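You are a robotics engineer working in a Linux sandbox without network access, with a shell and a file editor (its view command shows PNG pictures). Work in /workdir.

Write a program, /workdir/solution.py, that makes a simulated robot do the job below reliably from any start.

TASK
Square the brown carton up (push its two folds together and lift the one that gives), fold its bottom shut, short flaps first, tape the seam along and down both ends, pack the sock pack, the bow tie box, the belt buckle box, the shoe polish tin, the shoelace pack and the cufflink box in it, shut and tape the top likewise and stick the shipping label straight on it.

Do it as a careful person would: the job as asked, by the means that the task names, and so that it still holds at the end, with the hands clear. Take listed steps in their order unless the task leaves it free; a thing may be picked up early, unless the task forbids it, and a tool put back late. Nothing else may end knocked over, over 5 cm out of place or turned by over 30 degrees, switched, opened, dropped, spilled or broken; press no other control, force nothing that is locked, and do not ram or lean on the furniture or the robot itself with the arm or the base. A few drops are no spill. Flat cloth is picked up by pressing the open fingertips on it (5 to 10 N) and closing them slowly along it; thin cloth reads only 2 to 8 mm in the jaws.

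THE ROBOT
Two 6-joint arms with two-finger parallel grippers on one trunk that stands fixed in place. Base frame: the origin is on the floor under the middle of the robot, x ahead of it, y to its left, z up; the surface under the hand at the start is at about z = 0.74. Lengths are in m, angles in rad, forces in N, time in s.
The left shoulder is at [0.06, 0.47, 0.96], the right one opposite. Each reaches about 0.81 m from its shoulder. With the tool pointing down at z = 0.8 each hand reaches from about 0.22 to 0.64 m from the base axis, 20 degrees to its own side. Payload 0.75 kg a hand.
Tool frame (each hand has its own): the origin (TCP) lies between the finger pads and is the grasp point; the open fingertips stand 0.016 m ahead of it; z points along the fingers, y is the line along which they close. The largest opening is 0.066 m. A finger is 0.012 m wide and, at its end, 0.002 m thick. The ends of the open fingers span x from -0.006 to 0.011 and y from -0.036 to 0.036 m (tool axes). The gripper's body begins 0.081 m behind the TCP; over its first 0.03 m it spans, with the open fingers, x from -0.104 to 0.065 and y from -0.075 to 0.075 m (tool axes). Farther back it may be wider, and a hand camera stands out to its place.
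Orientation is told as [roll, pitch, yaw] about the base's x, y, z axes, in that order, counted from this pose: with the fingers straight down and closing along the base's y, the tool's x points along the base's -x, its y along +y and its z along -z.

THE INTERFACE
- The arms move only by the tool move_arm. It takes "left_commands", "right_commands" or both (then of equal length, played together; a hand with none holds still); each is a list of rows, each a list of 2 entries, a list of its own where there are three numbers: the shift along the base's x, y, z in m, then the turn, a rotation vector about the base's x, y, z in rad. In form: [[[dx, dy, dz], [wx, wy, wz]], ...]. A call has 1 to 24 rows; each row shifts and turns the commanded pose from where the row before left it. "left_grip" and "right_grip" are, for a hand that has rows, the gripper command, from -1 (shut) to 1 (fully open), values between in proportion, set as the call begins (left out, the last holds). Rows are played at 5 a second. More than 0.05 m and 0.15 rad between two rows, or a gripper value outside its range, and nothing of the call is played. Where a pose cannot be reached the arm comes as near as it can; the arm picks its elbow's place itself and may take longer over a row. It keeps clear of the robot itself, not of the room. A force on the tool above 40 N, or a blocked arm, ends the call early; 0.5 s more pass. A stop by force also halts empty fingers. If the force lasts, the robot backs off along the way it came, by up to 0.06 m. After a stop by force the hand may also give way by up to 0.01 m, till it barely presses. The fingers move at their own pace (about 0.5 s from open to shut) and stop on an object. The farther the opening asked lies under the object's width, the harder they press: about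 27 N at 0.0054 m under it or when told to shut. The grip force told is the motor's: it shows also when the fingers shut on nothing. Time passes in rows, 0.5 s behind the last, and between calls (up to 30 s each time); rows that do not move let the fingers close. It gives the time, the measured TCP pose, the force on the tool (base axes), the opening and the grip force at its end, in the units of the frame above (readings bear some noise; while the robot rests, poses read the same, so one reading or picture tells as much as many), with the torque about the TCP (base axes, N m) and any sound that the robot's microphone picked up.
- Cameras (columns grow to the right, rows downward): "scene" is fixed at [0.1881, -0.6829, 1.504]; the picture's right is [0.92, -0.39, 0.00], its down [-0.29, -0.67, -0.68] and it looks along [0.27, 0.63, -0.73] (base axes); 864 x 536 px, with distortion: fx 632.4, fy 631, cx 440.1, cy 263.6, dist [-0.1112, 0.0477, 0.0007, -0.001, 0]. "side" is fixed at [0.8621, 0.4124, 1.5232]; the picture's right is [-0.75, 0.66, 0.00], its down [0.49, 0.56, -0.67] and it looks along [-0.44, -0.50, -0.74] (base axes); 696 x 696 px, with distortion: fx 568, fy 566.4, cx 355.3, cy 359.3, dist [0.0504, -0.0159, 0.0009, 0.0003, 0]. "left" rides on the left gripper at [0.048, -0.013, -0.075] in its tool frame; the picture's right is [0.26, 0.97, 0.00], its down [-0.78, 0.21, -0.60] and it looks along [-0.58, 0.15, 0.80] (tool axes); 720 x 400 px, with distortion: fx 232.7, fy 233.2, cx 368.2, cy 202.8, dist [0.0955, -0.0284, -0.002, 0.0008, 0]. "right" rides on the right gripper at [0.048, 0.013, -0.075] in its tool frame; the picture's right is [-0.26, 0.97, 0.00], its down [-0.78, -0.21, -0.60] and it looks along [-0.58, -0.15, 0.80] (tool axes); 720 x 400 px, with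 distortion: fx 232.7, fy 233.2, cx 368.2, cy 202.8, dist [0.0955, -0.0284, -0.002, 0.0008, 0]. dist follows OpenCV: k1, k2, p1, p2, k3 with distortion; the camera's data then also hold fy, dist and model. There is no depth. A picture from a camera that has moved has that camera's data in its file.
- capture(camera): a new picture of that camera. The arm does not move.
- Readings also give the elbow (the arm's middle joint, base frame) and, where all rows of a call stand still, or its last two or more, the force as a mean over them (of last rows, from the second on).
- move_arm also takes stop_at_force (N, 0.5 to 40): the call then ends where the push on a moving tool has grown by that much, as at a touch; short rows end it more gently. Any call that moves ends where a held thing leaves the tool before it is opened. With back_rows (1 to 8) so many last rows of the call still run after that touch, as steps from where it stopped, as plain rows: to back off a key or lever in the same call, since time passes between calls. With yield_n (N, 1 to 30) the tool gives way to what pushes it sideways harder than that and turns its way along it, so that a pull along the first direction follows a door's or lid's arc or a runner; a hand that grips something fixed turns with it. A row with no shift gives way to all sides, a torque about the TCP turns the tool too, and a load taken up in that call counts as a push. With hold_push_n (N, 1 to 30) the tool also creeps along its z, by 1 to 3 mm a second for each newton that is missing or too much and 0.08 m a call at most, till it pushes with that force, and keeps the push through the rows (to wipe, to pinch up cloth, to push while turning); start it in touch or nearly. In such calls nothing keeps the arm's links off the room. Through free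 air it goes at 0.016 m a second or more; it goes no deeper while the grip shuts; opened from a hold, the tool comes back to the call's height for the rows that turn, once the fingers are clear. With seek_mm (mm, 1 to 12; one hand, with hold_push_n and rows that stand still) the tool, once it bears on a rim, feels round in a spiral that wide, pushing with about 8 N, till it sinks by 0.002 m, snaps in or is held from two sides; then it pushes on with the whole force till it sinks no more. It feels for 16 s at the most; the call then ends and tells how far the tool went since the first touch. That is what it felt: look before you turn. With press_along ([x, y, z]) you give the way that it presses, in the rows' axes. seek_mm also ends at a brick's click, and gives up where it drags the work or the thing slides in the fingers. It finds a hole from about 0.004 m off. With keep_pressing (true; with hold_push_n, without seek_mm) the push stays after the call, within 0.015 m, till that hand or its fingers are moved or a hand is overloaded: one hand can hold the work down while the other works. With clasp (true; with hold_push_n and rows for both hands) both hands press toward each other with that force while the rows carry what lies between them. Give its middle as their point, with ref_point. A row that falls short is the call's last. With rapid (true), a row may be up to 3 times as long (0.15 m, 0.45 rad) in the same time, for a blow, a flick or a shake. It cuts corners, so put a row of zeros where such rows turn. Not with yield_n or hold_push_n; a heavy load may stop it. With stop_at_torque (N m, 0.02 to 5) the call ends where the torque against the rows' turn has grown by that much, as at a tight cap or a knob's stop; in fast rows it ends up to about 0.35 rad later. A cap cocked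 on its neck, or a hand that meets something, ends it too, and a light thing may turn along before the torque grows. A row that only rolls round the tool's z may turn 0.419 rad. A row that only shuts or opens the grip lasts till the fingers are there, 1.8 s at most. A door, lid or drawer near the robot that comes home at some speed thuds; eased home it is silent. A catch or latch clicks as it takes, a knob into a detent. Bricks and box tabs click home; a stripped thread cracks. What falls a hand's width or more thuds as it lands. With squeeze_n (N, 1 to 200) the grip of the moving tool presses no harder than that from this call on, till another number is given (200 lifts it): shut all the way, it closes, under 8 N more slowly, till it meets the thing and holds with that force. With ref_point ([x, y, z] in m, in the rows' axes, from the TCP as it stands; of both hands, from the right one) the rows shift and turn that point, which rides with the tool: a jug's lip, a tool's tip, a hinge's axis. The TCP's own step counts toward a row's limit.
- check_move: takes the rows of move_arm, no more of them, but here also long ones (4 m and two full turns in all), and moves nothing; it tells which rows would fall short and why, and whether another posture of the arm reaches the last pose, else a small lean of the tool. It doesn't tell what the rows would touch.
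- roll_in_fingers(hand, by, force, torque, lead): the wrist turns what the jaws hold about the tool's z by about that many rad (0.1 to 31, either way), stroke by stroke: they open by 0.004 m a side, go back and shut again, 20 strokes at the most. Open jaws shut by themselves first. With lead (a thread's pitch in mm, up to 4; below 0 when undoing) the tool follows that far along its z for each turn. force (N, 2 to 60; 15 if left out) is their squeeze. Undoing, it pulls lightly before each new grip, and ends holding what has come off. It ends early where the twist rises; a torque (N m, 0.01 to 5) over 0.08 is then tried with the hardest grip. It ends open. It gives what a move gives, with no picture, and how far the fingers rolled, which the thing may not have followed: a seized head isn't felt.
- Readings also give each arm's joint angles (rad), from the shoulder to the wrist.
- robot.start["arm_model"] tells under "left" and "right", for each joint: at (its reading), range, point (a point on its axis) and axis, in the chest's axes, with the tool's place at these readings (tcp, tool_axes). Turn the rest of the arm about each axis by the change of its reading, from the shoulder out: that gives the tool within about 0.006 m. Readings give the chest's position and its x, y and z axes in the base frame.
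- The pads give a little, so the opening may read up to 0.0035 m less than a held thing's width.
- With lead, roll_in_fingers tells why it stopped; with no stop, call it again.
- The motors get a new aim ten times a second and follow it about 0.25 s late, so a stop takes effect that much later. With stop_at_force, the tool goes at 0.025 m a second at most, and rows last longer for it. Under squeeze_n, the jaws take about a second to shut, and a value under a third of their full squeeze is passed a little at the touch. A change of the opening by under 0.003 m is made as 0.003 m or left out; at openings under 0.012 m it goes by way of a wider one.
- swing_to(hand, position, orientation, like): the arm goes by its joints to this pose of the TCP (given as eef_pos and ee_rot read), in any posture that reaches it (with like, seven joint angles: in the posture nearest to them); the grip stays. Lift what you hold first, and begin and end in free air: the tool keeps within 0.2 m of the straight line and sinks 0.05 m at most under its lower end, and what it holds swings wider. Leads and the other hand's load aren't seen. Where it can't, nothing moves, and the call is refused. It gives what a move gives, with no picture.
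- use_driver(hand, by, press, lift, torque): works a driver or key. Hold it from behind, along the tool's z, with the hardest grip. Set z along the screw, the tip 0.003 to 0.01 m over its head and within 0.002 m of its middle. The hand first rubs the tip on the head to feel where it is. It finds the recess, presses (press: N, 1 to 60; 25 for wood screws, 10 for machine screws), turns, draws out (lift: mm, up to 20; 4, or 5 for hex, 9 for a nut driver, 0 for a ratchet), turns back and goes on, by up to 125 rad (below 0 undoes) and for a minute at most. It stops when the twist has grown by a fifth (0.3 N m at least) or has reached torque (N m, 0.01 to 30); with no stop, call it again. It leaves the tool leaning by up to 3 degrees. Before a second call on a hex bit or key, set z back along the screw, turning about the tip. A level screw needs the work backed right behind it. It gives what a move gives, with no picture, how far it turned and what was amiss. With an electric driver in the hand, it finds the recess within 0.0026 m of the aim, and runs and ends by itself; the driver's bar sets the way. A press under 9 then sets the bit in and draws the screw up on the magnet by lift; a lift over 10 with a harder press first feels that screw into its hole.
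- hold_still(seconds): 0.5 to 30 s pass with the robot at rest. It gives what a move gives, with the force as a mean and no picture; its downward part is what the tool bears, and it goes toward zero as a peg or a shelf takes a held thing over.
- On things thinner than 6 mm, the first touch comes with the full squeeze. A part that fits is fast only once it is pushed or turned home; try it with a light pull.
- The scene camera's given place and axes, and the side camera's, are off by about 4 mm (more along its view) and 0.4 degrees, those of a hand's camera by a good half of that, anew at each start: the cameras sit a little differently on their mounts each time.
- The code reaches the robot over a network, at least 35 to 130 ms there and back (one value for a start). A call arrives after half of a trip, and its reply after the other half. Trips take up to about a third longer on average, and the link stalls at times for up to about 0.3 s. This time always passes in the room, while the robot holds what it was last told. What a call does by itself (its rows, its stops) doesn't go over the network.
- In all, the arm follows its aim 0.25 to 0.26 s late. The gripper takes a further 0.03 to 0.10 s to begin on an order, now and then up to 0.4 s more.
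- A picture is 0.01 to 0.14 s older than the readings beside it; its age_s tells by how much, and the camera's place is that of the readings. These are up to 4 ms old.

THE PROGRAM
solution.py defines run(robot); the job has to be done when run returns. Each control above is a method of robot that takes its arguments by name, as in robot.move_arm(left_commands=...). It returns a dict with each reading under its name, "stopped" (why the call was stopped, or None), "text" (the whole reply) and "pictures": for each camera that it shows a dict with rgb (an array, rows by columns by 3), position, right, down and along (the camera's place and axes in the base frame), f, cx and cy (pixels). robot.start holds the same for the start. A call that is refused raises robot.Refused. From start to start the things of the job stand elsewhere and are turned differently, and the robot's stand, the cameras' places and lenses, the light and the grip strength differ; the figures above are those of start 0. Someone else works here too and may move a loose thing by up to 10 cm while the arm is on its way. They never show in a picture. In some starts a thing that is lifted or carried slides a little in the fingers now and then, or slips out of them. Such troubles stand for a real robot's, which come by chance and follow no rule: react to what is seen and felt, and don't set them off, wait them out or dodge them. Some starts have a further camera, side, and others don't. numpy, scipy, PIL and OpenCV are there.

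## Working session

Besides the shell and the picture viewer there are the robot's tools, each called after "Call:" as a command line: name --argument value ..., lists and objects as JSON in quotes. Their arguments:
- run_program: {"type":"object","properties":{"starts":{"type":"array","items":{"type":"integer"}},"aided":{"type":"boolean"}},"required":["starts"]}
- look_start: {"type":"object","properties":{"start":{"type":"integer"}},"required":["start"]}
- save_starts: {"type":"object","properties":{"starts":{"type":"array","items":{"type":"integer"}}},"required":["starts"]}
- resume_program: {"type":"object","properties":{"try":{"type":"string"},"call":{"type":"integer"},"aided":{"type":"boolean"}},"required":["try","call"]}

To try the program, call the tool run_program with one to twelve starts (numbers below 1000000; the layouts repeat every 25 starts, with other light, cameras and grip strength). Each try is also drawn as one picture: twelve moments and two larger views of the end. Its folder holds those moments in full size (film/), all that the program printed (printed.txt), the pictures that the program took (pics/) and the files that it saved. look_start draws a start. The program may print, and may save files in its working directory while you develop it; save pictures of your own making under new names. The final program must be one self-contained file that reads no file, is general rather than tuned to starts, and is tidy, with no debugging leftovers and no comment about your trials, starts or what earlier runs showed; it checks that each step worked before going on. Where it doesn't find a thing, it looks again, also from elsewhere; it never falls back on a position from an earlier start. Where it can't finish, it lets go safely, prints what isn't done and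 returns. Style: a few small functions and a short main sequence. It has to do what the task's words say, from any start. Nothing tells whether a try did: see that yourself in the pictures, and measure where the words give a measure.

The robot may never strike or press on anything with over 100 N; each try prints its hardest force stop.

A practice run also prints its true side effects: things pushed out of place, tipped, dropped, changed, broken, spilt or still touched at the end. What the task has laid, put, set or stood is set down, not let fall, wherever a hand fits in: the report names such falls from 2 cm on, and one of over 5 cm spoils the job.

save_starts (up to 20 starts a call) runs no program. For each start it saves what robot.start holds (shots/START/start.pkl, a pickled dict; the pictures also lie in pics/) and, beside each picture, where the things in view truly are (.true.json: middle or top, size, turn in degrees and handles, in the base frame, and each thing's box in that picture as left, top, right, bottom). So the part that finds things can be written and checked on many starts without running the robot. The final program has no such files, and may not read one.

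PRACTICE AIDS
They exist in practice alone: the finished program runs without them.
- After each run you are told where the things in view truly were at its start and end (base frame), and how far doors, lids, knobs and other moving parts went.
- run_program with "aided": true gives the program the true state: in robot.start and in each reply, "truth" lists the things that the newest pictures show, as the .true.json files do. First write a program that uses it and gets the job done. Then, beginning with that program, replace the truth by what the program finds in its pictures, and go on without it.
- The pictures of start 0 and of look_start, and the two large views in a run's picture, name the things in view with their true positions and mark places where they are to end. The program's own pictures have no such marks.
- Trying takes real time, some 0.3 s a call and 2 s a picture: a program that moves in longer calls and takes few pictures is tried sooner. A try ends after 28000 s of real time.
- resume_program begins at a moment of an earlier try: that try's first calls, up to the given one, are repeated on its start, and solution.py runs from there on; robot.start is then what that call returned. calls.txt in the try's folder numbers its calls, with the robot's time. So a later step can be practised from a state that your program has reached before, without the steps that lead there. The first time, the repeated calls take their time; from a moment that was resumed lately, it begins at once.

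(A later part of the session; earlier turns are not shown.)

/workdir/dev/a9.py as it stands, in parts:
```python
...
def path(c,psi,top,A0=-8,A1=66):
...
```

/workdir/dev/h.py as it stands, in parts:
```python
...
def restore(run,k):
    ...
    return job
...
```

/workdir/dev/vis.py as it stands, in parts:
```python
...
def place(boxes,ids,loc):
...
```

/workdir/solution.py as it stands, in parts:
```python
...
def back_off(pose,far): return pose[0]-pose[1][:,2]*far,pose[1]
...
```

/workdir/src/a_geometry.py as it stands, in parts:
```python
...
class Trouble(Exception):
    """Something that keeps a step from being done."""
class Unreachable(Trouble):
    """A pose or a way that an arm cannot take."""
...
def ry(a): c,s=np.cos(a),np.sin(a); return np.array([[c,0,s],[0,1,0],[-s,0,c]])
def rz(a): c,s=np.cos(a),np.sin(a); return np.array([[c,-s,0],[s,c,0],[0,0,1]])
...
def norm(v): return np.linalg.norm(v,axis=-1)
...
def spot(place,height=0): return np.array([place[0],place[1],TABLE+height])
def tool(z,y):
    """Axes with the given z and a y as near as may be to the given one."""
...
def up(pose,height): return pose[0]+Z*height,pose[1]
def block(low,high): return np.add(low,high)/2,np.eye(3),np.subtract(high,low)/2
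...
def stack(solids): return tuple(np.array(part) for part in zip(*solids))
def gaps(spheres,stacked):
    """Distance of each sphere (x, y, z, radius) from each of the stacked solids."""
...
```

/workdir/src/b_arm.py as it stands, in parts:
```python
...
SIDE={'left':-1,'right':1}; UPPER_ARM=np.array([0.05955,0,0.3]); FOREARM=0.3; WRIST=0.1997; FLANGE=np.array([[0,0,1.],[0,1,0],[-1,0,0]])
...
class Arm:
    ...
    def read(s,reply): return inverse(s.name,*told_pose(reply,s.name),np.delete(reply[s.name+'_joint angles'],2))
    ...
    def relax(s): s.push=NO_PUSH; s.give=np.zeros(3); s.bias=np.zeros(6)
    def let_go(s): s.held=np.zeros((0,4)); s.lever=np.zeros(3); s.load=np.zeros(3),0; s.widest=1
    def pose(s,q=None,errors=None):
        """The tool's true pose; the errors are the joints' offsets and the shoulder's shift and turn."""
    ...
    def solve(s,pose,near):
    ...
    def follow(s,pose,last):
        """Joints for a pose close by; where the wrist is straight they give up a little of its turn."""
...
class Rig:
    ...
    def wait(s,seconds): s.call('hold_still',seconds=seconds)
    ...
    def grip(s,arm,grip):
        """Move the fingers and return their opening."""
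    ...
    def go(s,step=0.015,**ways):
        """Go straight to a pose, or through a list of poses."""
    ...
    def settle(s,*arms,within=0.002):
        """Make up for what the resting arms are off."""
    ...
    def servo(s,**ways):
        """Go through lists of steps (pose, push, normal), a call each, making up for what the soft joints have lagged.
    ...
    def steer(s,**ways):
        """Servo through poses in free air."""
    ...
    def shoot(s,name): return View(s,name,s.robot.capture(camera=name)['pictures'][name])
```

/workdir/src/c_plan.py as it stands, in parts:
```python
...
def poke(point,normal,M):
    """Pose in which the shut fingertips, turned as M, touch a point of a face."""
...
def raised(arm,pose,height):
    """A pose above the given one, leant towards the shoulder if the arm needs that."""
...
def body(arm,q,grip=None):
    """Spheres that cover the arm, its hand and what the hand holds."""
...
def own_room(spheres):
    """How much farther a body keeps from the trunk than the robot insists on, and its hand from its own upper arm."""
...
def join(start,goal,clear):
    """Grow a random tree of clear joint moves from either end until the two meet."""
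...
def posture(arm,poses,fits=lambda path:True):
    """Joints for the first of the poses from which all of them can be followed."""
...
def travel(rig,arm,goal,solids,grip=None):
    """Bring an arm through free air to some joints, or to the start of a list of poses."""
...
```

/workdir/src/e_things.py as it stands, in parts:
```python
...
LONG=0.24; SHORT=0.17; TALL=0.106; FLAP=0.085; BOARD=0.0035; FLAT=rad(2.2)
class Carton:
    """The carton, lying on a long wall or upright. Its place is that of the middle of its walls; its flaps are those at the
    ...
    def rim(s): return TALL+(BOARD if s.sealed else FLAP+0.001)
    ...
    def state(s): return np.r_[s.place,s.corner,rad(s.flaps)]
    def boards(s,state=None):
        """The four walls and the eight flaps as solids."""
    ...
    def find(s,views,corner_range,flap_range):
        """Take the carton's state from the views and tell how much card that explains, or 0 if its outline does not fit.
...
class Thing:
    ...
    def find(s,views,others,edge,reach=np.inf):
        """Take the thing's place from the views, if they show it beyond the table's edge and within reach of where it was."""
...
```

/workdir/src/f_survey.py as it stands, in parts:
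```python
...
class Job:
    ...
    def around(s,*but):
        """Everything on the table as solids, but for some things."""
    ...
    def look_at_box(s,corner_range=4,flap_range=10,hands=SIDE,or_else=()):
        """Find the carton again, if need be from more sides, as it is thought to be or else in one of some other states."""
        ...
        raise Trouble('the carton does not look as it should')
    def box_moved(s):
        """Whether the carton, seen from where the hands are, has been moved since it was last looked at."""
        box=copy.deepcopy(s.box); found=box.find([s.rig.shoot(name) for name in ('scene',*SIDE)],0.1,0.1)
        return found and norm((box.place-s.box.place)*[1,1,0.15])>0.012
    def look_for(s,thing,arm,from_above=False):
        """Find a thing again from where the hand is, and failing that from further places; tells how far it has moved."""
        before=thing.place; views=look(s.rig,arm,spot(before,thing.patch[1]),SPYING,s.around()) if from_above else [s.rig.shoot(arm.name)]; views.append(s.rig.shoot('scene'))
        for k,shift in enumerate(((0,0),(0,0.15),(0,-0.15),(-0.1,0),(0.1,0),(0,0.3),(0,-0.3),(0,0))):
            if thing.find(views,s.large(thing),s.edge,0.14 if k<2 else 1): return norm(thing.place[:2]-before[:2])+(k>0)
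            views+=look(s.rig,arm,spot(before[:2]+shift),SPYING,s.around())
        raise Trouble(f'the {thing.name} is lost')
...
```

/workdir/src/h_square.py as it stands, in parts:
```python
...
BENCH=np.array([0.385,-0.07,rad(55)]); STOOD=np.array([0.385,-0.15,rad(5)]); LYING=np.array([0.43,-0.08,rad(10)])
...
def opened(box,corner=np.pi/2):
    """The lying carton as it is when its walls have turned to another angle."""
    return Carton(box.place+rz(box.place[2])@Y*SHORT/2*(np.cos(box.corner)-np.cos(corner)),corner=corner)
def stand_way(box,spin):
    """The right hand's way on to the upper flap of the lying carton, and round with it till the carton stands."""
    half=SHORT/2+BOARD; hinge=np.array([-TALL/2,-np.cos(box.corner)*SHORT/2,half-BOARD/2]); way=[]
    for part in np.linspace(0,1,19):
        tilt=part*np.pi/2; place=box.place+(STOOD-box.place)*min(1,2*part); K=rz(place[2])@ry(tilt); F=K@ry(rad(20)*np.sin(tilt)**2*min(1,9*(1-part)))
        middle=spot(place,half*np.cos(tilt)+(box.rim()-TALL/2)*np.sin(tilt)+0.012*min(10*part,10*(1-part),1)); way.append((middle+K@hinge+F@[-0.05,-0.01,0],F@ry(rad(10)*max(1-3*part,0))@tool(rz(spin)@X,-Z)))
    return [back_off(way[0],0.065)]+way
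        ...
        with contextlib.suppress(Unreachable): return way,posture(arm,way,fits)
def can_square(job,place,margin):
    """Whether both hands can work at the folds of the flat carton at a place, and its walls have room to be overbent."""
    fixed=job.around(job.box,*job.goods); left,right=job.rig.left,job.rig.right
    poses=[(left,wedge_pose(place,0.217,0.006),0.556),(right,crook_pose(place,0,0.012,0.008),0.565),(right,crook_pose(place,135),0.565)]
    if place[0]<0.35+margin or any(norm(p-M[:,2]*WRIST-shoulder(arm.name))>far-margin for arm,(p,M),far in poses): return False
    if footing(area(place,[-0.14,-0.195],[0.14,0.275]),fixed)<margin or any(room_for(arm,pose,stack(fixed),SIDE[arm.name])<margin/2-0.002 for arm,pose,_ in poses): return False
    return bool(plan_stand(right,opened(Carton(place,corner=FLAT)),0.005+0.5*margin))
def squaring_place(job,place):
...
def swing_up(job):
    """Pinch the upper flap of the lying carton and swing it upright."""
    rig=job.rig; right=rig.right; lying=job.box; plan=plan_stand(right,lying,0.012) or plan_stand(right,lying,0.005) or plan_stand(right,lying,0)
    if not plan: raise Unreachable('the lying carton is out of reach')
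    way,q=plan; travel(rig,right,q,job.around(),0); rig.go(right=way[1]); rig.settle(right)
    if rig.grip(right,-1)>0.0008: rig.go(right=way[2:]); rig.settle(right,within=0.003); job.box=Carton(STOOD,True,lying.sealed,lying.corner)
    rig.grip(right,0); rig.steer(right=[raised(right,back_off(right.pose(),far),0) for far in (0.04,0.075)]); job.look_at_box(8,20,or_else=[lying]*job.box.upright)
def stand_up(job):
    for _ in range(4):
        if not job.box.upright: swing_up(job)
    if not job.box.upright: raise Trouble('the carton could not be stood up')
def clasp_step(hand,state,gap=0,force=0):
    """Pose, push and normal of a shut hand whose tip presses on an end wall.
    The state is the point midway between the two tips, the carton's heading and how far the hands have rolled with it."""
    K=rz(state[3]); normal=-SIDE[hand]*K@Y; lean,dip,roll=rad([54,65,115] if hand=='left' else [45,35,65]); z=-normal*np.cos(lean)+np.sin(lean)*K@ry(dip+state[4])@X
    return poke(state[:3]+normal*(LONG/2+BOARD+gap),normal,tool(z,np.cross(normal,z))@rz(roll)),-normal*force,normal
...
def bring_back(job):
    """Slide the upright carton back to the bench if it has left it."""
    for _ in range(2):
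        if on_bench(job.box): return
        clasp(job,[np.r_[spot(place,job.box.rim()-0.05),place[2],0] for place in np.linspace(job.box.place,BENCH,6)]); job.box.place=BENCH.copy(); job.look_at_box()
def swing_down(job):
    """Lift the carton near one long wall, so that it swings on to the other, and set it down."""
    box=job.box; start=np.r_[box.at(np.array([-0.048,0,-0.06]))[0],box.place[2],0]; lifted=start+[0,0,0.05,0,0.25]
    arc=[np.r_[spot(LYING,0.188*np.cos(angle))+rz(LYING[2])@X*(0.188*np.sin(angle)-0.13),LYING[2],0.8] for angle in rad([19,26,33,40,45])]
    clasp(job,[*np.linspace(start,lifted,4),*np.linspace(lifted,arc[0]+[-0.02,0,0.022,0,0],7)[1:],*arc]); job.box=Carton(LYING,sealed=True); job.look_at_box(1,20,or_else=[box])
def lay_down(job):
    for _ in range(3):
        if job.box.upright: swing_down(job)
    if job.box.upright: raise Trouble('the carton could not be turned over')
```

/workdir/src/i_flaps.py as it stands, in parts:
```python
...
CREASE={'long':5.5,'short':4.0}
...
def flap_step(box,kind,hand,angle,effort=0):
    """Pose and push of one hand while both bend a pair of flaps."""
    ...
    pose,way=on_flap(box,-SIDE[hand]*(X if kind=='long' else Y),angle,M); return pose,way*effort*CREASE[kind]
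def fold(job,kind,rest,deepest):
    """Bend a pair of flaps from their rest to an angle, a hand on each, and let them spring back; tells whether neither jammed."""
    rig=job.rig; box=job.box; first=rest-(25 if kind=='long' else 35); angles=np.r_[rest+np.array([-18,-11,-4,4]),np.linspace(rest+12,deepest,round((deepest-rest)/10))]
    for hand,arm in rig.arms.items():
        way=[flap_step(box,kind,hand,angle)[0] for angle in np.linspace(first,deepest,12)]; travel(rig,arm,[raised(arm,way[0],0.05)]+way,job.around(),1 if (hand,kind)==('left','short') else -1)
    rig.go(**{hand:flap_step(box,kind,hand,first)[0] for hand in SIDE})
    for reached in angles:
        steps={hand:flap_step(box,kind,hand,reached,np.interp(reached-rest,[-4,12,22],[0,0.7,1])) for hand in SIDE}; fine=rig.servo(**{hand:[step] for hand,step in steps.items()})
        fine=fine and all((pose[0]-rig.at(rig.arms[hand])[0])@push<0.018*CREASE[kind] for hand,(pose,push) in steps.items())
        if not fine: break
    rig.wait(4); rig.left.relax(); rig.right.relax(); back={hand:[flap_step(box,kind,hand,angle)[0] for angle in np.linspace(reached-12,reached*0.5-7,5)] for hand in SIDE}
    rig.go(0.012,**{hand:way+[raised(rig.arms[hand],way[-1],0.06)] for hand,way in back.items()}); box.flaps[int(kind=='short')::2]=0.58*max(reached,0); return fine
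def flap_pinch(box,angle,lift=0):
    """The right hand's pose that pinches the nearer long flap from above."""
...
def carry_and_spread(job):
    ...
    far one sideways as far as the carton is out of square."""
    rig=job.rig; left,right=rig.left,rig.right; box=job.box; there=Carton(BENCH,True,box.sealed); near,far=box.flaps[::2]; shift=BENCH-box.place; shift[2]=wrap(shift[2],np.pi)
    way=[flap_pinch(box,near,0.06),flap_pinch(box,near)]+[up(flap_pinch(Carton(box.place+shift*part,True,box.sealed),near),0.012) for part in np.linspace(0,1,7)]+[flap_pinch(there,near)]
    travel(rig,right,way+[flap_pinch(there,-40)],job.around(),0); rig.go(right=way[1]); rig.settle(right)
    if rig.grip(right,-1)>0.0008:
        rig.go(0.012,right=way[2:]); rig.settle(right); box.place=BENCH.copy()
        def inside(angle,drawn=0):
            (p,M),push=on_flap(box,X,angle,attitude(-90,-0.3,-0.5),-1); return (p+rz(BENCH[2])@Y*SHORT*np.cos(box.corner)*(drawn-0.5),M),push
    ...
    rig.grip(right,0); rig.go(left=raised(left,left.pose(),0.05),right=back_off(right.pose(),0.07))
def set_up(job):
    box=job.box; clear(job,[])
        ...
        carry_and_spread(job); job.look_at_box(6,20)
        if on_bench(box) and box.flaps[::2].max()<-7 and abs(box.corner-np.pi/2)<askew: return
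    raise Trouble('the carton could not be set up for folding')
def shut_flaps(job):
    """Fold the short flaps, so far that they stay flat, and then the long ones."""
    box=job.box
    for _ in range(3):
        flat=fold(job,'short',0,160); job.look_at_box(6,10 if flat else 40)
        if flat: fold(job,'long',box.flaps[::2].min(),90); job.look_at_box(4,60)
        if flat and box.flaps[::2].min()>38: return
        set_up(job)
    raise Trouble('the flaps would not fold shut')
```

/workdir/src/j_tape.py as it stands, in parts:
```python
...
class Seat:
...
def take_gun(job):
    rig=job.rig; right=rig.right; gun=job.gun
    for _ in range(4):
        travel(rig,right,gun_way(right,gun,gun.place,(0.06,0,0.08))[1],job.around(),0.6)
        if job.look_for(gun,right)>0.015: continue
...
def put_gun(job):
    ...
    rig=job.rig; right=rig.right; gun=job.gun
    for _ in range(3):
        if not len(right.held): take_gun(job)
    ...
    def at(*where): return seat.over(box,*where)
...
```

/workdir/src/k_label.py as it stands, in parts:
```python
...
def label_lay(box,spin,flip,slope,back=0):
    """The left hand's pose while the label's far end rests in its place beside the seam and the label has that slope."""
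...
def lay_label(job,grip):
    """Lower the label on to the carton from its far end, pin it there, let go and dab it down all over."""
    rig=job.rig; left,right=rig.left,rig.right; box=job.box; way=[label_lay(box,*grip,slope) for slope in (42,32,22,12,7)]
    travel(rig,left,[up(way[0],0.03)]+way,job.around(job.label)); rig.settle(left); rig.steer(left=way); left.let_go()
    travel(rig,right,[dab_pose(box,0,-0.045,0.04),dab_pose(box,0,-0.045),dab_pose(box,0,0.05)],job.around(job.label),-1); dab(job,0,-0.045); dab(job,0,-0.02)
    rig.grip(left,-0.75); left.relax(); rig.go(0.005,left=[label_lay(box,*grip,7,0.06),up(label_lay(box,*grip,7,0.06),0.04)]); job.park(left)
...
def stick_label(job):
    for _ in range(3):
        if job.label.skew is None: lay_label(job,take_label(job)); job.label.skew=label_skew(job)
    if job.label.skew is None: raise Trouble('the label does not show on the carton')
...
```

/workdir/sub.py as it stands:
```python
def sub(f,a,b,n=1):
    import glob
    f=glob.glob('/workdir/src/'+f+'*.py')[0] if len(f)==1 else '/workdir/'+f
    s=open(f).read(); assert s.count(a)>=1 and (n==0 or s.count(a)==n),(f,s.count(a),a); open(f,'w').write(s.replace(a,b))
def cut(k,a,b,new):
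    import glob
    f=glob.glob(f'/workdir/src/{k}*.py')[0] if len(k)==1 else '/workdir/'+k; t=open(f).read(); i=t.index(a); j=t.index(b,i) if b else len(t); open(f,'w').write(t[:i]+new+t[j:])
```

```bash
cd /workdir; cat > /tmp/e.py <<'EOF'
exec(open('/workdir/sub.py').read())
cut('h','def stand_way','def can_square','''def stand_way(box,spin,turn):
    """The right hand's way on to the upper flap of the lying carton, and with it to where it is stood up, turning it that far on the way."""
    half=SHORT/2+BOARD; hinge=np.array([-TALL/2,-np.cos(box.corner)*SHORT/2,half-BOARD/2]); way=[]
    for part in np.linspace(0,1,19):
        tilt=part*turn; place=box.place+(STOOD-box.place)*min(1,2*part); K=rz(place[2])@ry(tilt); F=K@ry(rad(20)*np.sin(tilt)**2*min(1,9*(1-part)))
        middle=spot(place,half*np.cos(tilt)+(box.rim()-TALL/2)*np.sin(tilt)+0.008*turn*min(10*part,10*(1-part),1)); way.append((middle+K@hinge+F@[-0.05,-0.01,0],F@ry(rad(10)*max(1-2*tilt,0))@tool(rz(spin)@X,-Z)))
    return [back_off(way[0],0.065)]+way+[back_off(way[-1],0.065)]*(not turn)
def plan_stand(arm,box,margin,turn=np.pi/2):
    """Such a way that leaves the wrist and the forearm some margin, its first joints and the carton at its end, or None."""
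    def fits(path): return np.abs(path[:,4]).min()>0.1+12*margin and np.abs(path[:,[3,5]]).max()<3.02-12*margin and min(own_room(body(arm,q,0)) for q in path[:12])>margin
    for spin in rad([20,12,4,-4,28,-12,-24,-36,40]):
        way=stand_way(box,spin,turn)
        with contextlib.suppress(Unreachable): return way,posture(arm,way,fits),Carton(STOOD,turn>0,box.sealed,box.corner)
''')
sub('h','''plan=plan_stand(right,lying,0.012) or plan_stand(right,lying,0.005) or plan_stand(right,lying,0)''','''
    plan=plan_stand(right,lying,0.012) or plan_stand(right,lying,0.004) or plan_stand(right,lying,0.008,0) or plan_stand(right,lying,0,0)''')
sub('h','lying=job.box; \n','lying=job.box\n')
sub('h','''"""Pinch the upper flap of the lying carton and swing it upright."""''','''"""Pinch the upper flap of the lying carton and swing it upright, or failing that draw it to where that can be done."""''')
cut('h','    way,q=plan; travel(rig,right,q,job.around(),0); rig.go(right=way[1])','def stand_up','''    way,q,then=plan; travel(rig,right,q,job.around(),0); job.check_box(); rig.go(right=way[1]); rig.settle(right)
    if rig.grip(right,-1)>0.0008: rig.go(right=way[2:20]); rig.settle(right,within=0.003); job.box=then
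    rig.grip(right,0); rig.steer(right=[raised(right,back_off(right.pose(),far),0) for far in (0.04,0.07)]); job.look_at_box(8,20,or_else=[lying]*(job.box is then))
''')
EOF
python3 /tmp/e.py; cat > /tmp/d.py <<'EOF'
exec(open('/workdir/dev/lib.py').read())
job=restore('083_start52',2); arm=job.rig.right; arm.errors*=0
for h in (-15,5,25):
  print('heading',h)
  for x in np.arange(0.53,0.29,-0.03):
    row=''
    for y in np.arange(0.06,-0.37,-0.03):
        b=Carton([x,y,rad(h)]); row+='S' if plan_stand(arm,b,0.012) else 's' if plan_stand(arm,b,0.004) else 'D' if plan_stand(arm,b,0.008,0) else 'd' if plan_stand(arm,b,0,0) else '.'
    print(f'{x:.2f}',row)
EOF
time python3 /tmp/d.py
```

```text
heading -15
0.53 SSSSSSSSSSSSSSS
0.50 SSSSSSSSSSSSSSS
0.47 SSSSSSSSSSSSSSS
0.44 SSSSSSSSSSSSSSs
0.41 SSSSSSSSSSSSSSs
0.38 ssssssssssssssD
0.35 sssssssssssssDD
0.32 sssssssssssssDd
0.29 sssssssssssssdd
heading 5
0.53 SSSSSSSSSSSSSSS
0.50 SSSSSSSSSSSDDDD
0.47 SSSSSSSSSSsDDDD
0.44 SSSSSSSSSSsDDDD
0.41 SSSSSSSSSSsDDDD
0.38 SSSSSSSSsssDDDd
0.35 sssssssssssddd.
0.32 ssssssssssDdd..
0.29 ssssssssssDdd..
heading 25
0.53 SSSSSSSSSSSSSSS
0.50 SSSSSSSSSSSSSSS
0.47 SSSSSSSSSSSSSSS
0.44 SSSSSSSSSsDDd..
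0.41 SSSSSSsDDDDDd..
0.38 SSSSSSsDDDDD...
0.35 SSSSsssDDdd....
0.32 sssssssDddd....
0.29 sssssssDddd....
real	0m41.921s
user	0m41.529s
sys	0m0.105s
```

```bash
cd /workdir; cat > /tmp/e.py <<'EOF'
exec(open('/workdir/sub.py').read())
sub('h','rad([20,12,4,-4,28,-12,-24,-36,40])','rad([20,12,4,-4,28,-12,-20])')
sub('h','return bool(plan_stand(right,opened(Carton(place,corner=FLAT)),0.005+0.5*margin))','return bool(plan_stand(right,opened(Carton(place,corner=FLAT)),0.012+0.5*margin,0))')
sub('h','for _ in range(4):\n        if not job.box.upright','for _ in range(5):\n        if not job.box.upright')
cut('f','    def box_moved','    def look_for','''    def box_moved(s):
        """Whether the carton, seen from where the hands are, has been moved since it was last looked at; notes its new place."""
        box=copy.deepcopy(s.box); moved=box.find([s.rig.shoot(name) for name in ('scene',*SIDE)],0.1,0.1) and norm((box.place-s.box.place)*[1,1,0.15])>0.014
        if moved: s.box.place=box.place
        return moved
    def check_box(s):
        if s.box_moved(): raise Trouble('the carton has been moved')
''')
sub('z','for _ in range(2):','for _ in range(3):')
EOF
python3 /tmp/e.py; cat > /tmp/d.py <<'EOF'
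exec(open('/workdir/dev/lib.py').read())
job=restore('083_start52',2); L,R=job.rig.left,job.rig.right; R.errors*=0; L.errors*=0
def can_clasp(place):
    b=Carton(place,True,True); way=[np.r_[spot(p,b.rim()-0.05),p[2],0] for p in np.linspace(place,BENCH,6)]; out=''
    for hand,arm in job.rig.arms.items():
        try: posture(arm,[clasp_step(hand,way[0],0.035)[0]]+[clasp_step(hand,s)[0] for s in way])
        except Unreachable: out+=hand[0]
    return {'':'+','lr':'x'}.get(out,out)
def can_pinch(place,sealed):
    box=Carton(place,True,sealed); there=Carton(BENCH,True,sealed); near=-18; shift=BENCH-box.place
    way=[flap_pinch(box,near,0.06),flap_pinch(box,near)]+[up(flap_pinch(Carton(box.place+shift*part,True,box.sealed),near),0.012) for part in np.linspace(0,1,7)]+[flap_pinch(there,near)]
    try: posture(R,way+[flap_pinch(there,-40)]); return '+'
    except Unreachable: return '.'
for name,f in (('clasp',can_clasp),('pinch sealed',lambda p:can_pinch(p,True)),('pinch open',lambda p:can_pinch(p,False))):
  print(name)
  for dx in np.arange(0.1,-0.061,-0.02):
    print(f'{dx:5.2f}','   '.join(''.join(f(BENCH+[dx,dy,rad(h)]) if np.hypot(dx,dy)<0.112 else ' ' for dy in np.arange(0.1,-0.11,-0.02)) for h in (-20,-10,0,10,20)))
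b=Carton(BENCH,True,True); b.flaps[::2]=-18
for hand,arm in job.rig.arms.items():
    s=np.r_[spot(BENCH,b.rim()-0.05),BENCH[2],0]; q=posture(arm,[clasp_step(hand,s)[0]]); print(hand,np.sort(gaps(body(arm,q,-1),stack(b.boards())).min(0)).round(3))
EOF
time python3 /tmp/d.py
```

```text
clasp
 0.10    lllll         xllll         xxxxx         xxxxx         xxxxx   
 0.08   lllllll       lllllll       xxxxxxx       xxxxxxx       xxxxxxx  
 0.06  lllllllll     lllllllll     xxxxxxxxx     xxxxxxxxx     xxxxxxxxx 
 0.04 lllllllllll   lllllllllll   xxxxlllllll   xxxxxxxxxxx   xxxxxxxxxxx
 0.02 lllllllllll   lllllllllll   xllllllllll   xxxxxxxxxxx   xxxxxxxxxxx
-0.00 lllllllllll   lllllllllll   lllllllllll   xxxxxxxllll   xxxxxxxxxxx
-0.02 lllllllllll   lllllllllll   lllllllllll   xxxllllllll   xxxxxxxxxxx
-0.04 lllllllllll   lllllllllll   lllllllllll   xllllllllll   xxxxxxxxxll
-0.06  lllllllll     lllllllll     lllllllll     lllllllll     xxxxxllll 
pinch sealed
 0.10    +++++         +++++         +++++         +++++         +++++   
 0.08   +++++++       +++++++       +++++++       +++++++       +++++++  
 0.06  +++++++++     +++++++++     +++++++++     +++++++++     +++++++++ 
 0.04 +++++++++++   +++++++++++   +++++++++++   +++++++++++   +++++++++++
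 0.02 +++++++++++   +++++++++++   +++++++++++   +++++++++++   +++++++++++
-0.00 +++++++++++   +++++++++++   +++++++++++   +++++++++++   +++++++++++
-0.02 +++++++++++   +++++++++++   +++++++++++   +++++++++++   +++++++++++
-0.04 +++++++++++   +++++++++++   +++++++++++   +++++++++++   +++++++++++
-0.06  +++++++++     +++++++++     +++++++++     +++++++++     +++++++++ 
pinch open
 0.10    +++++         +++++         +++++         +++++         +++++   
 0.08   +++++++       +++++++       +++++++       +++++++       +++++++  
 0.06  +++++++++     +++++++++     +++++++++     +++++++++     +++++++++ 
 0.04 +++++++++++   +++++++++++   +++++++++++   +++++++++++   +++++++++++
 0.02 +++++++++++   +++++++++++   +++++++++++   +++++++++++   +++++++++++
-0.00 +++++++++++   +++++++++++   +++++++++++   +++++++++++   +++++++++++
-0.02 +++++++++++   +++++++++++   +++++++++++   +++++++++++   +++++++++++
-0.04 +++++++++++   +++++++++++   +++++++++++   +++++++++++   +++++++++++
-0.06  +++++++++     +++++++++     +++++++++     +++++++++     +++++++++ Traceback (most recent call last):
  File "/tmp/d.py", line 20, in <module>
    s=np.r_[spot(BENCH,b.rim()-0.05),BENCH[2],0]; q=posture(arm,[clasp_step(hand,s)[0]]); print(hand,np.sort(gaps(body(arm,q,-1),stack(b.boards())).min(0)).round(3))
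                                                    ~~~~~~~^^^^^^^^^^^^^^^^^^^^^^^^^^^^^
  File "/workdir/src/c_plan.py", line 78, in posture
    if not paths: raise trouble
                  ^^^^^^^^^^^^^
Unreachable: the left arm has no fit posture

real	0m12.700s
user	0m12.643s
sys	0m0.081s
```

```bash
cd /workdir; cat > /tmp/d.py <<'EOF'
exec(open('/workdir/dev/lib.py').read())
job=restore('083_start52',2); L,R=job.rig.left,job.rig.right; R.errors*=0; L.errors*=0
def step(hand,state,slant,gap=0):
    K=rz(state[3]); normal=-SIDE[hand]*K@Y; lean,dip,roll=rad(slant); z=-normal*np.cos(lean)+np.sin(lean)*K@ry(dip+state[4])@X
    return poke(state[:3]+normal*(LONG/2+BOARD+gap),normal,tool(z,np.cross(normal,z))@rz(roll))
places=[BENCH+[dx,dy,rad(h)] for dx in (-0.05,0,0.05,0.1) for dy in (-0.1,-0.05,0,0.05,0.1) for h in (-15,0,15) if np.hypot(dx,dy)<0.113]
for hand,arm in job.rig.arms.items():
    res={}
    for slant in [(l,d,r) for l in (45,55,65) for d in (15,35,65,90,115) for r in (-115,-65,65,90,115)]:
        ok=[]
        for place in places:
            b=Carton(place,True,True); b.flaps[:]=90; way=[np.r_[spot(p,b.rim()-0.04),p[2],0] for p in np.linspace(place,BENCH,3)]
            try: q=posture(arm,[step(hand,way[0],slant,0.035)]+[step(hand,s,slant) for s in way]); q=arm.solve(step(hand,way[0],slant),q); ok.append(gaps(body(arm,q,-1),stack(b.boards()+[block([-1,-1,0],[1,1,TABLE])])).min()>-0.006)
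            except Unreachable: ok.append(False)
            if len(ok)==12 and not any(ok): ok+=[False]*(len(places)-12); break
        res[slant]=np.array(ok)
    best=sorted(res,key=lambda k:-res[k].sum())[:8]; print(hand,len(places),[(k,int(res[k].sum())) for k in best],'any',np.any(list(res.values()),0).sum())
EOF
time python3 /tmp/d.py
```

```text
left 54 [((65, 90, -115), 44), ((65, 90, -65), 44), ((65, 90, 65), 44), ((65, 90, 115), 44), ((65, 115, -115), 44), ((65, 115, -65), 44), ((65, 115, 115), 44), ((55, 90, -115), 39)] any 44
right 54 [((65, 35, -115), 49), ((65, 35, -65), 49), ((65, 35, 65), 49), ((65, 35, 115), 49), ((65, 15, -115), 48), ((65, 15, -65), 48), ((55, 35, -115), 42), ((55, 35, -65), 42)] any 49
real	0m22.524s
user	0m22.484s
sys	0m0.064s
```

```bash
cd /workdir; cat > /tmp/e.py <<'EOF'
exec(open('/workdir/sub.py').read())
cut('h','def clasp_step','def swing_down','''def clasp_step(hand,slants,state,gap=0,force=0):
    """Pose, push and normal of a shut hand whose tip presses on an end wall; its slant is lean, dip and roll in degrees.
    The state is the point midway between the two tips, the carton's heading and how far the hands have rolled with it."""
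    K=rz(state[3]); normal=-SIDE[hand]*K@Y; lean,dip,roll=rad(slants[hand]); z=-normal*np.cos(lean)+np.sin(lean)*K@ry(dip+state[4])@X
    return poke(state[:3]+normal*(LONG/2+BOARD+gap),normal,tool(z,np.cross(normal,z))@rz(roll)),-normal*force,normal
def clasp(job,way,least,**slants):
    """Take the carton through some states between fingertips on its end walls, if at least so many hands can follow."""
    rig=job.rig; steps=[(way[0],0,3)]+[(state,0,6) for state in way]; starts={}
    for hand,arm in rig.arms.items():
        with contextlib.suppress(Unreachable): starts[hand]=posture(arm,[clasp_step(hand,slants,*step)[0] for step in [(way[0],0.035),*steps]])
    if len(starts)<least: raise Unreachable("the carton's end walls are out of reach")
    for hand,q in starts.items(): travel(rig,rig.arms[hand],q,job.around(),-1)
    job.check_box(); rig.steer(**{hand:[clasp_step(hand,slants,way[0],gap)[0] for gap in (0.02,0.008,0.004)] for hand in starts})
    rig.servo(**{hand:[clasp_step(hand,slants,*step)[:2+(hand=='right')] for step in steps] for hand in starts})
    rig.left.relax(); rig.right.relax(); rig.go(0.01,**{hand:clasp_step(hand,slants,way[-1],0.035)[0] for hand in starts})
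def on_bench(box): return norm((box.place-BENCH)*[1,1,0.15])<0.024
def bring_back(job):
    """Slide the shut carton back to the bench if it has left it."""
    for _ in range(3):
        if on_bench(job.box): return
        clasp(job,[np.r_[spot(place,job.box.rim()-0.045),place[2],0] for place in np.linspace(job.box.place,BENCH,6)],1,left=(64,90,115),right=(62,35,65))
        job.box.place=BENCH.copy(); job.look_at_box()
''')
sub('h','*arc]); job.box=Carton(LYING,sealed=True);','*arc],2,left=(54,65,115),right=(45,35,65))\n    job.box=Carton(LYING,sealed=True);')
sub('h','if job.box.upright: swing_down(job)','if job.box.upright: bring_back(job); swing_down(job)')
cut('i','def fold','def flap_pinch','''def fold(job,kind,deepest):
    """Bend a pair of flaps from their rest to an angle or till one jams, a hand on each, and let them spring back."""
    rig=job.rig; box=job.box; pair={'left':2,'right':0} if kind=='long' else {'left':1,'right':3}; n=max(round((deepest-box.flaps[list(pair.values())].min())/10),2); angles={}
    def way(hand,*ends): return [flap_step(box,kind,hand,angle)[0] for angle in np.linspace(*ends)]
    for hand,arm in rig.arms.items():
        rest=min(box.flaps[pair[hand]],deepest-30); angles[hand]=np.r_[rest+np.array([-25 if kind=='long' else -35,-18,-11,-4,4]),np.linspace(rest+12,deepest,n)]
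        poses=way(hand,angles[hand][0],deepest,12); travel(rig,arm,[raised(arm,poses[0],0.05)]+poses,job.around(),1 if (hand,kind)==('left','short') else -1)
    job.check_box()
    for k,effort in enumerate([0,0,0,0,0.35,0.7]+[1]*(n-1)):
        steps={hand:flap_step(box,kind,hand,angles[hand][k],effort) for hand in SIDE}
        if not rig.servo(**{hand:[step] for hand,step in steps.items()}): break
        if any((pose[0]-rig.at(rig.arms[hand])[0])@push>0.018*CREASE[kind] for hand,(pose,push) in steps.items()): break
    rig.wait(4); rig.left.relax(); rig.right.relax(); back={}
    for hand,arm in rig.arms.items():
        reached=angles[hand][k]; box.flaps[pair[hand]]=max(0.58*reached,box.flaps[pair[hand]]); poses=way(hand,reached-12,reached*0.5-7,5); back[hand]=poses+[raised(arm,poses[-1],0.06)]
    rig.go(0.012,**back)
''')
sub('i','job.around(),0); rig.go(right=way[1]); rig.settle(right)\n','job.around(),0)\n    if job.box_moved(): return\n    rig.go(right=way[1]); rig.settle(right)\n')
cut('i','def shut_flaps',None,'''def shut_flaps(job):
    """Fold the short flaps, so far that they stay flat, and then the long ones."""
    box=job.box
    for _ in range(4):
        if not is_set_up(box): set_up(job)
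        if box.flaps[1::2].min()<65: fold(job,'short',160); job.look_at_box(6,80)
        if box.flaps[1::2].min()<65 or not on_bench(box): continue
        fold(job,'long',90); job.look_at_box(4,60)
        if box.flaps[::2].min()>38: return
        box.flaps[1::2]=np.minimum(box.flaps[1::2],64)
    raise Trouble('the flaps would not fold shut')
''')
sub('i','def set_up(job):','def is_set_up(box): return on_bench(box) and box.flaps[::2].max()<-7\ndef set_up(job):')
sub('i','if on_bench(box) and box.flaps[::2].max()<-7 and abs','if is_set_up(box) and abs')
sub('k','''    rig=job.rig; left,right=rig.left,rig.right; box=job.box; way=[label_lay(box,*grip,slope) for slope in (42,32,22,12,7)]
    travel(rig,left,[up(way[0],0.03)]+way,job.around(job.label)); rig.settle(left); rig.steer(left=way); left.let_go()
''','''    rig=job.rig; left,right=rig.left,rig.right; box=job.box
    for _ in range(2):
        way=[label_lay(box,*grip,slope) for slope in (42,32,22,12,7)]; travel(rig,left,[up(way[0],0.03)]+way,job.around(job.label))
        if not job.box_moved(): break
    rig.settle(left); rig.steer(left=way); left.let_go()
''')
sub('k','if job.label.skew is None: lay_label','if job.label.skew is None: bring_back(job); lay_label')
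EOF
python3 /tmp/e.py; grep -h "box .* U" runs/083_start5[1345]/log.txt | cut -c1-175 | awk 'NR<=30'
```

```text
## 167 box 163468 U 0.60 2s [ 0.386 -0.146] 4.4 c88 [-1 -1  2  0] ERR [ 4 -3  0] -0.6 | ([0.295, -0.146, 0.879], -85.0, 90) wall 88 bot 0 -0 0 0 top 1 . . 0
## 202 box 183132 U 0.71 2s [ 0.38  -0.072] 55.9 c88 [-16  -2 -19   3] ERR [ 4 -5  0] 0.9 | ([0.325, -0.137, 0.879], -35.0, 90) wall 88 bot -17 -0 -20 0 top 0 . . .
## 246 box 171252 U 0.66 2s [ 0.378 -0.071] 57.4 c89 [-13  94 -21  94] ERR [ 2 -6  0] -0.6 | ([0.328, -0.137, 0.879], -32.0, 90) wall 88 bot -17 101 -20 102 top 0 -0 . 0
## 281 box 138608 U 0.59 2s [ 0.374 -0.071] 57.3 c91 [54 94 50 94] ERR [ 3 -6  0] -0.7 | ([0.326, -0.139, 0.879], -32.0, 90) wall 91 bot 52 94 52 96 top 2 . . .
## 293 box 134727 U 0.67 2s [ 0.37  -0.073] 58.9 c91 [90 94 90 94] ERR [ 1 -8  0] 0.9 | ([0.325, -0.14, 0.879], -32.0, 90) wall 91 bot 91 94 90 96 top 2 -0 1 .
## 396 box 141141 U 0.65 2s [ 0.373 -0.063] 60.6 c90 [73 94 90 94] ERR [ 5 -4  0] 0.6 | ([0.326, -0.135, 0.879], -30.0, 90) wall 91 bot 90 94 90 96 top 1 -0 . 0
## 447 box 0 U 0.27 2s [ 0.373 -0.063] 60.6 c90 [73 94 90 94] ERR [-14  81 -36] 48.6 | ([0.43, -0.069, 0.915], -78.0, 180) wall 91 bot 90 92 90 94 top 1 1 1 0
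## 474 box 144272 U 0.76 2s [ 0.383 -0.15 ] 4.3 c89 [1 3 4 1] ERR [ 3 -6  1] -0.7 | ([0.466, -0.139, 0.795], -85.0, 90) wall 91 bot 90 92 90 92 top 0 1 1 0
## 509 box 159329 U 0.83 2s [ 0.38  -0.074] 55.1 c89 [-14  -2 -18  -1] ERR [ 2 -4  1] 0.1 | ([0.429, 0.001, 0.795], -35.0, 90) wall 91 bot 90 . 90 . top -20 1 -17 0
## 691 box 151143 U 0.78 2s [ 0.379 -0.072] 55.4 c90 [-15  -1 -18   3] ERR [-1 -3  1] 0.4 | ([0.429, 0.002, 0.795], -35.0, 90) wall 91 bot 90 90 90 . top -20 1 -17 0
## 735 box 130735 U 0.78 2s [ 0.381 -0.073] 55.1 c89 [-16  94 -21  95] ERR [ 3 -5  1] 0.1 | ([0.429, 0.002, 0.795], -35.0, 90) wall 91 bot 90 90 90 90 top -20 98 -17 92
## 770 box 109123 U 0.74 2s [ 0.382 -0.073] 55.1 c89 [53 94 52 95] ERR [ 4 -5  1] 0.1 | ([0.429, 0.002, 0.795], -35.0, 90) wall 91 bot 90 . 90 . top 51 98 51 92
## 782 box 118448 U 0.93 1s [ 0.376 -0.075] 56.0 c89 [90 94 90 95] ERR [-2 -6  1] 1.0 | ([0.429, 0.002, 0.795], -35.0, 90) wall 91 bot 90 90 90 . top 90 98 91 92
## 889 box 114799 U 0.85 2s [ 0.385 -0.079] 55.8 c88 [83 93 91 95] ERR [ 4 -6  1] 0.8 | ([0.431, -0.003, 0.795], -35.0, 90) wall 91 bot . 90 90 90 top 90 98 90 95
## 993 box 92075 U 0.73 2s [ 0.383 -0.078] 56.2 c89 [84 93 91 95] ERR [ 4 -5  1] 0.2 | ([0.429, -0.002, 0.795], -34.0, 90) wall 91 bot 90 90 90 . top 90 98 90 94
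## 208 box 166806 U 0.68 3s [ 0.386 -0.142] 4.1 c90 [-2  3  4  0] ERR [ 8 -5  0] -0.9 | ([0.291, -0.143, 0.879], -85.0, 90) wall 90 bot 0 -0 1 0 top 2 . . 0
## 244 box 184153 U 0.73 2s [ 0.387 -0.076] 55.6 c87 [-17   0 -17  -1] ERR [ 8 -4  0] 1.6 | ([0.326, -0.14, 0.879], -36.0, 90) wall 88 bot -17 -0 -20 0 top 1 . . .
## 289 box 171366 U 0.64 2s [ 0.386 -0.08 ] 57.4 c88 [-15  92 -19  94] ERR [ 7 -5  0] 1.4 | ([0.329, -0.146, 0.879], -34.0, 90) wall 89 bot -17 94 -20 94 top 1 -0 . 0
## 324 box 143053 U 0.68 2s [ 0.382 -0.077] 57.1 c89 [53 92 53 94] ERR [ 7 -5  0] 0.1 | ([0.327, -0.144, 0.879], -33.0, 90) wall 90 bot 52 94 52 94 top 2 . . .
## 336 box 132042 U 0.55 1s [ 0.379 -0.078] 55.1 c89 [90 92 90 94] ERR [ 2 -3  0] -1.9 | ([0.326, -0.145, 0.879], -33.0, 90) wall 90 bot 90 94 90 94 top 2 -0 0 .
## 434 box 142970 U 0.65 2s [ 0.382 -0.075] 57.7 c89 [81 92 87 94] ERR [ 8 -5  0] 0.7 | ([0.327, -0.142, 0.879], -33.0, 90) wall 90 bot 90 95 90 95 top 1 -0 . 0
## 494 box 0 U 0.47 2s [ 0.382 -0.075] 57.7 c89 [81 92 87 94] ERR [ -5  68 -36] 46.7 | ([0.435, -0.071, 0.915], -79.0, 180) wall 90 bot 90 93 90 93 top 1 1 1 0
## 524 box 143070 U 0.82 2s [ 0.387 -0.151] 4.8 c90 [0 3 3 1] ERR [ 7 -6  1] -0.2 | ([0.466, -0.138, 0.795], -85.0, 90) wall 90 bot 90 . 90 92 top -0 0 1 0
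## 558 box 159570 U 0.76 2s [ 0.38  -0.072] 55.4 c91 [-14   3 -16   0] ERR [ 3 -4  1] 0.4 | ([0.425, 0.004, 0.795], -35.0, 90) wall 90 bot 90 . 90 . top -21 0 -16 0
## 689 box 145588 U 0.72 2s [ 0.388 -0.077] 65.5 c90 [-14   3 -50   3] ERR [ 4 -6  1] 0.5 | ([0.42, 0.007, 0.795], -25.0, 90) wall 90 bot 90 90 90 90 top -50 1 -16 0
## 730 box 139212 U 0.74 2s [ 0.388 -0.077] 65.4 c89 [-15  76 -54  77] ERR [ 8 -6  1] 0.4 | ([0.418, 0.008, 0.795], -25.0, 90) wall 90 bot . 90 90 90 top -50 61 -16 77
## 764 box 146069 U 0.77 2s [ 0.38  -0.072] 55.6 c89 [-16  79 -50  78] ERR [ 7 -7  1] 0.6 | ([0.424, 0.005, 0.795], -35.0, 90) wall 90 bot 90 . 90 . top -50 61 -17 77
## 805 box 138409 U 0.77 2s [ 0.38 -0.07] 55.9 c89 [-16  83 -53  83] ERR [ 8 -7  1] 0.9 | ([0.422, 0.007, 0.795], -35.0, 90) wall 90 bot . 90 90 90 top -50 62 -17 84
## 840 box 145742 U 0.81 2s [ 0.381 -0.072] 55.7 c89 [-17  85 -50  84] ERR [ 7 -7  1] 0.7 | ([0.424, 0.006, 0.795], -35.0, 90) wall 90 bot 90 . 90 . top -50 62 -17 84
## 881 box 136918 U 0.77 2s [ 0.381 -0.07 ] 56.0 c89 [-17  83 -53  83] ERR [ 8 -6  1] 1.0 | ([0.423, 0.007, 0.795], -35.0, 90) wall 90 bot . 90 90 90 top -50 62 -17 85
```

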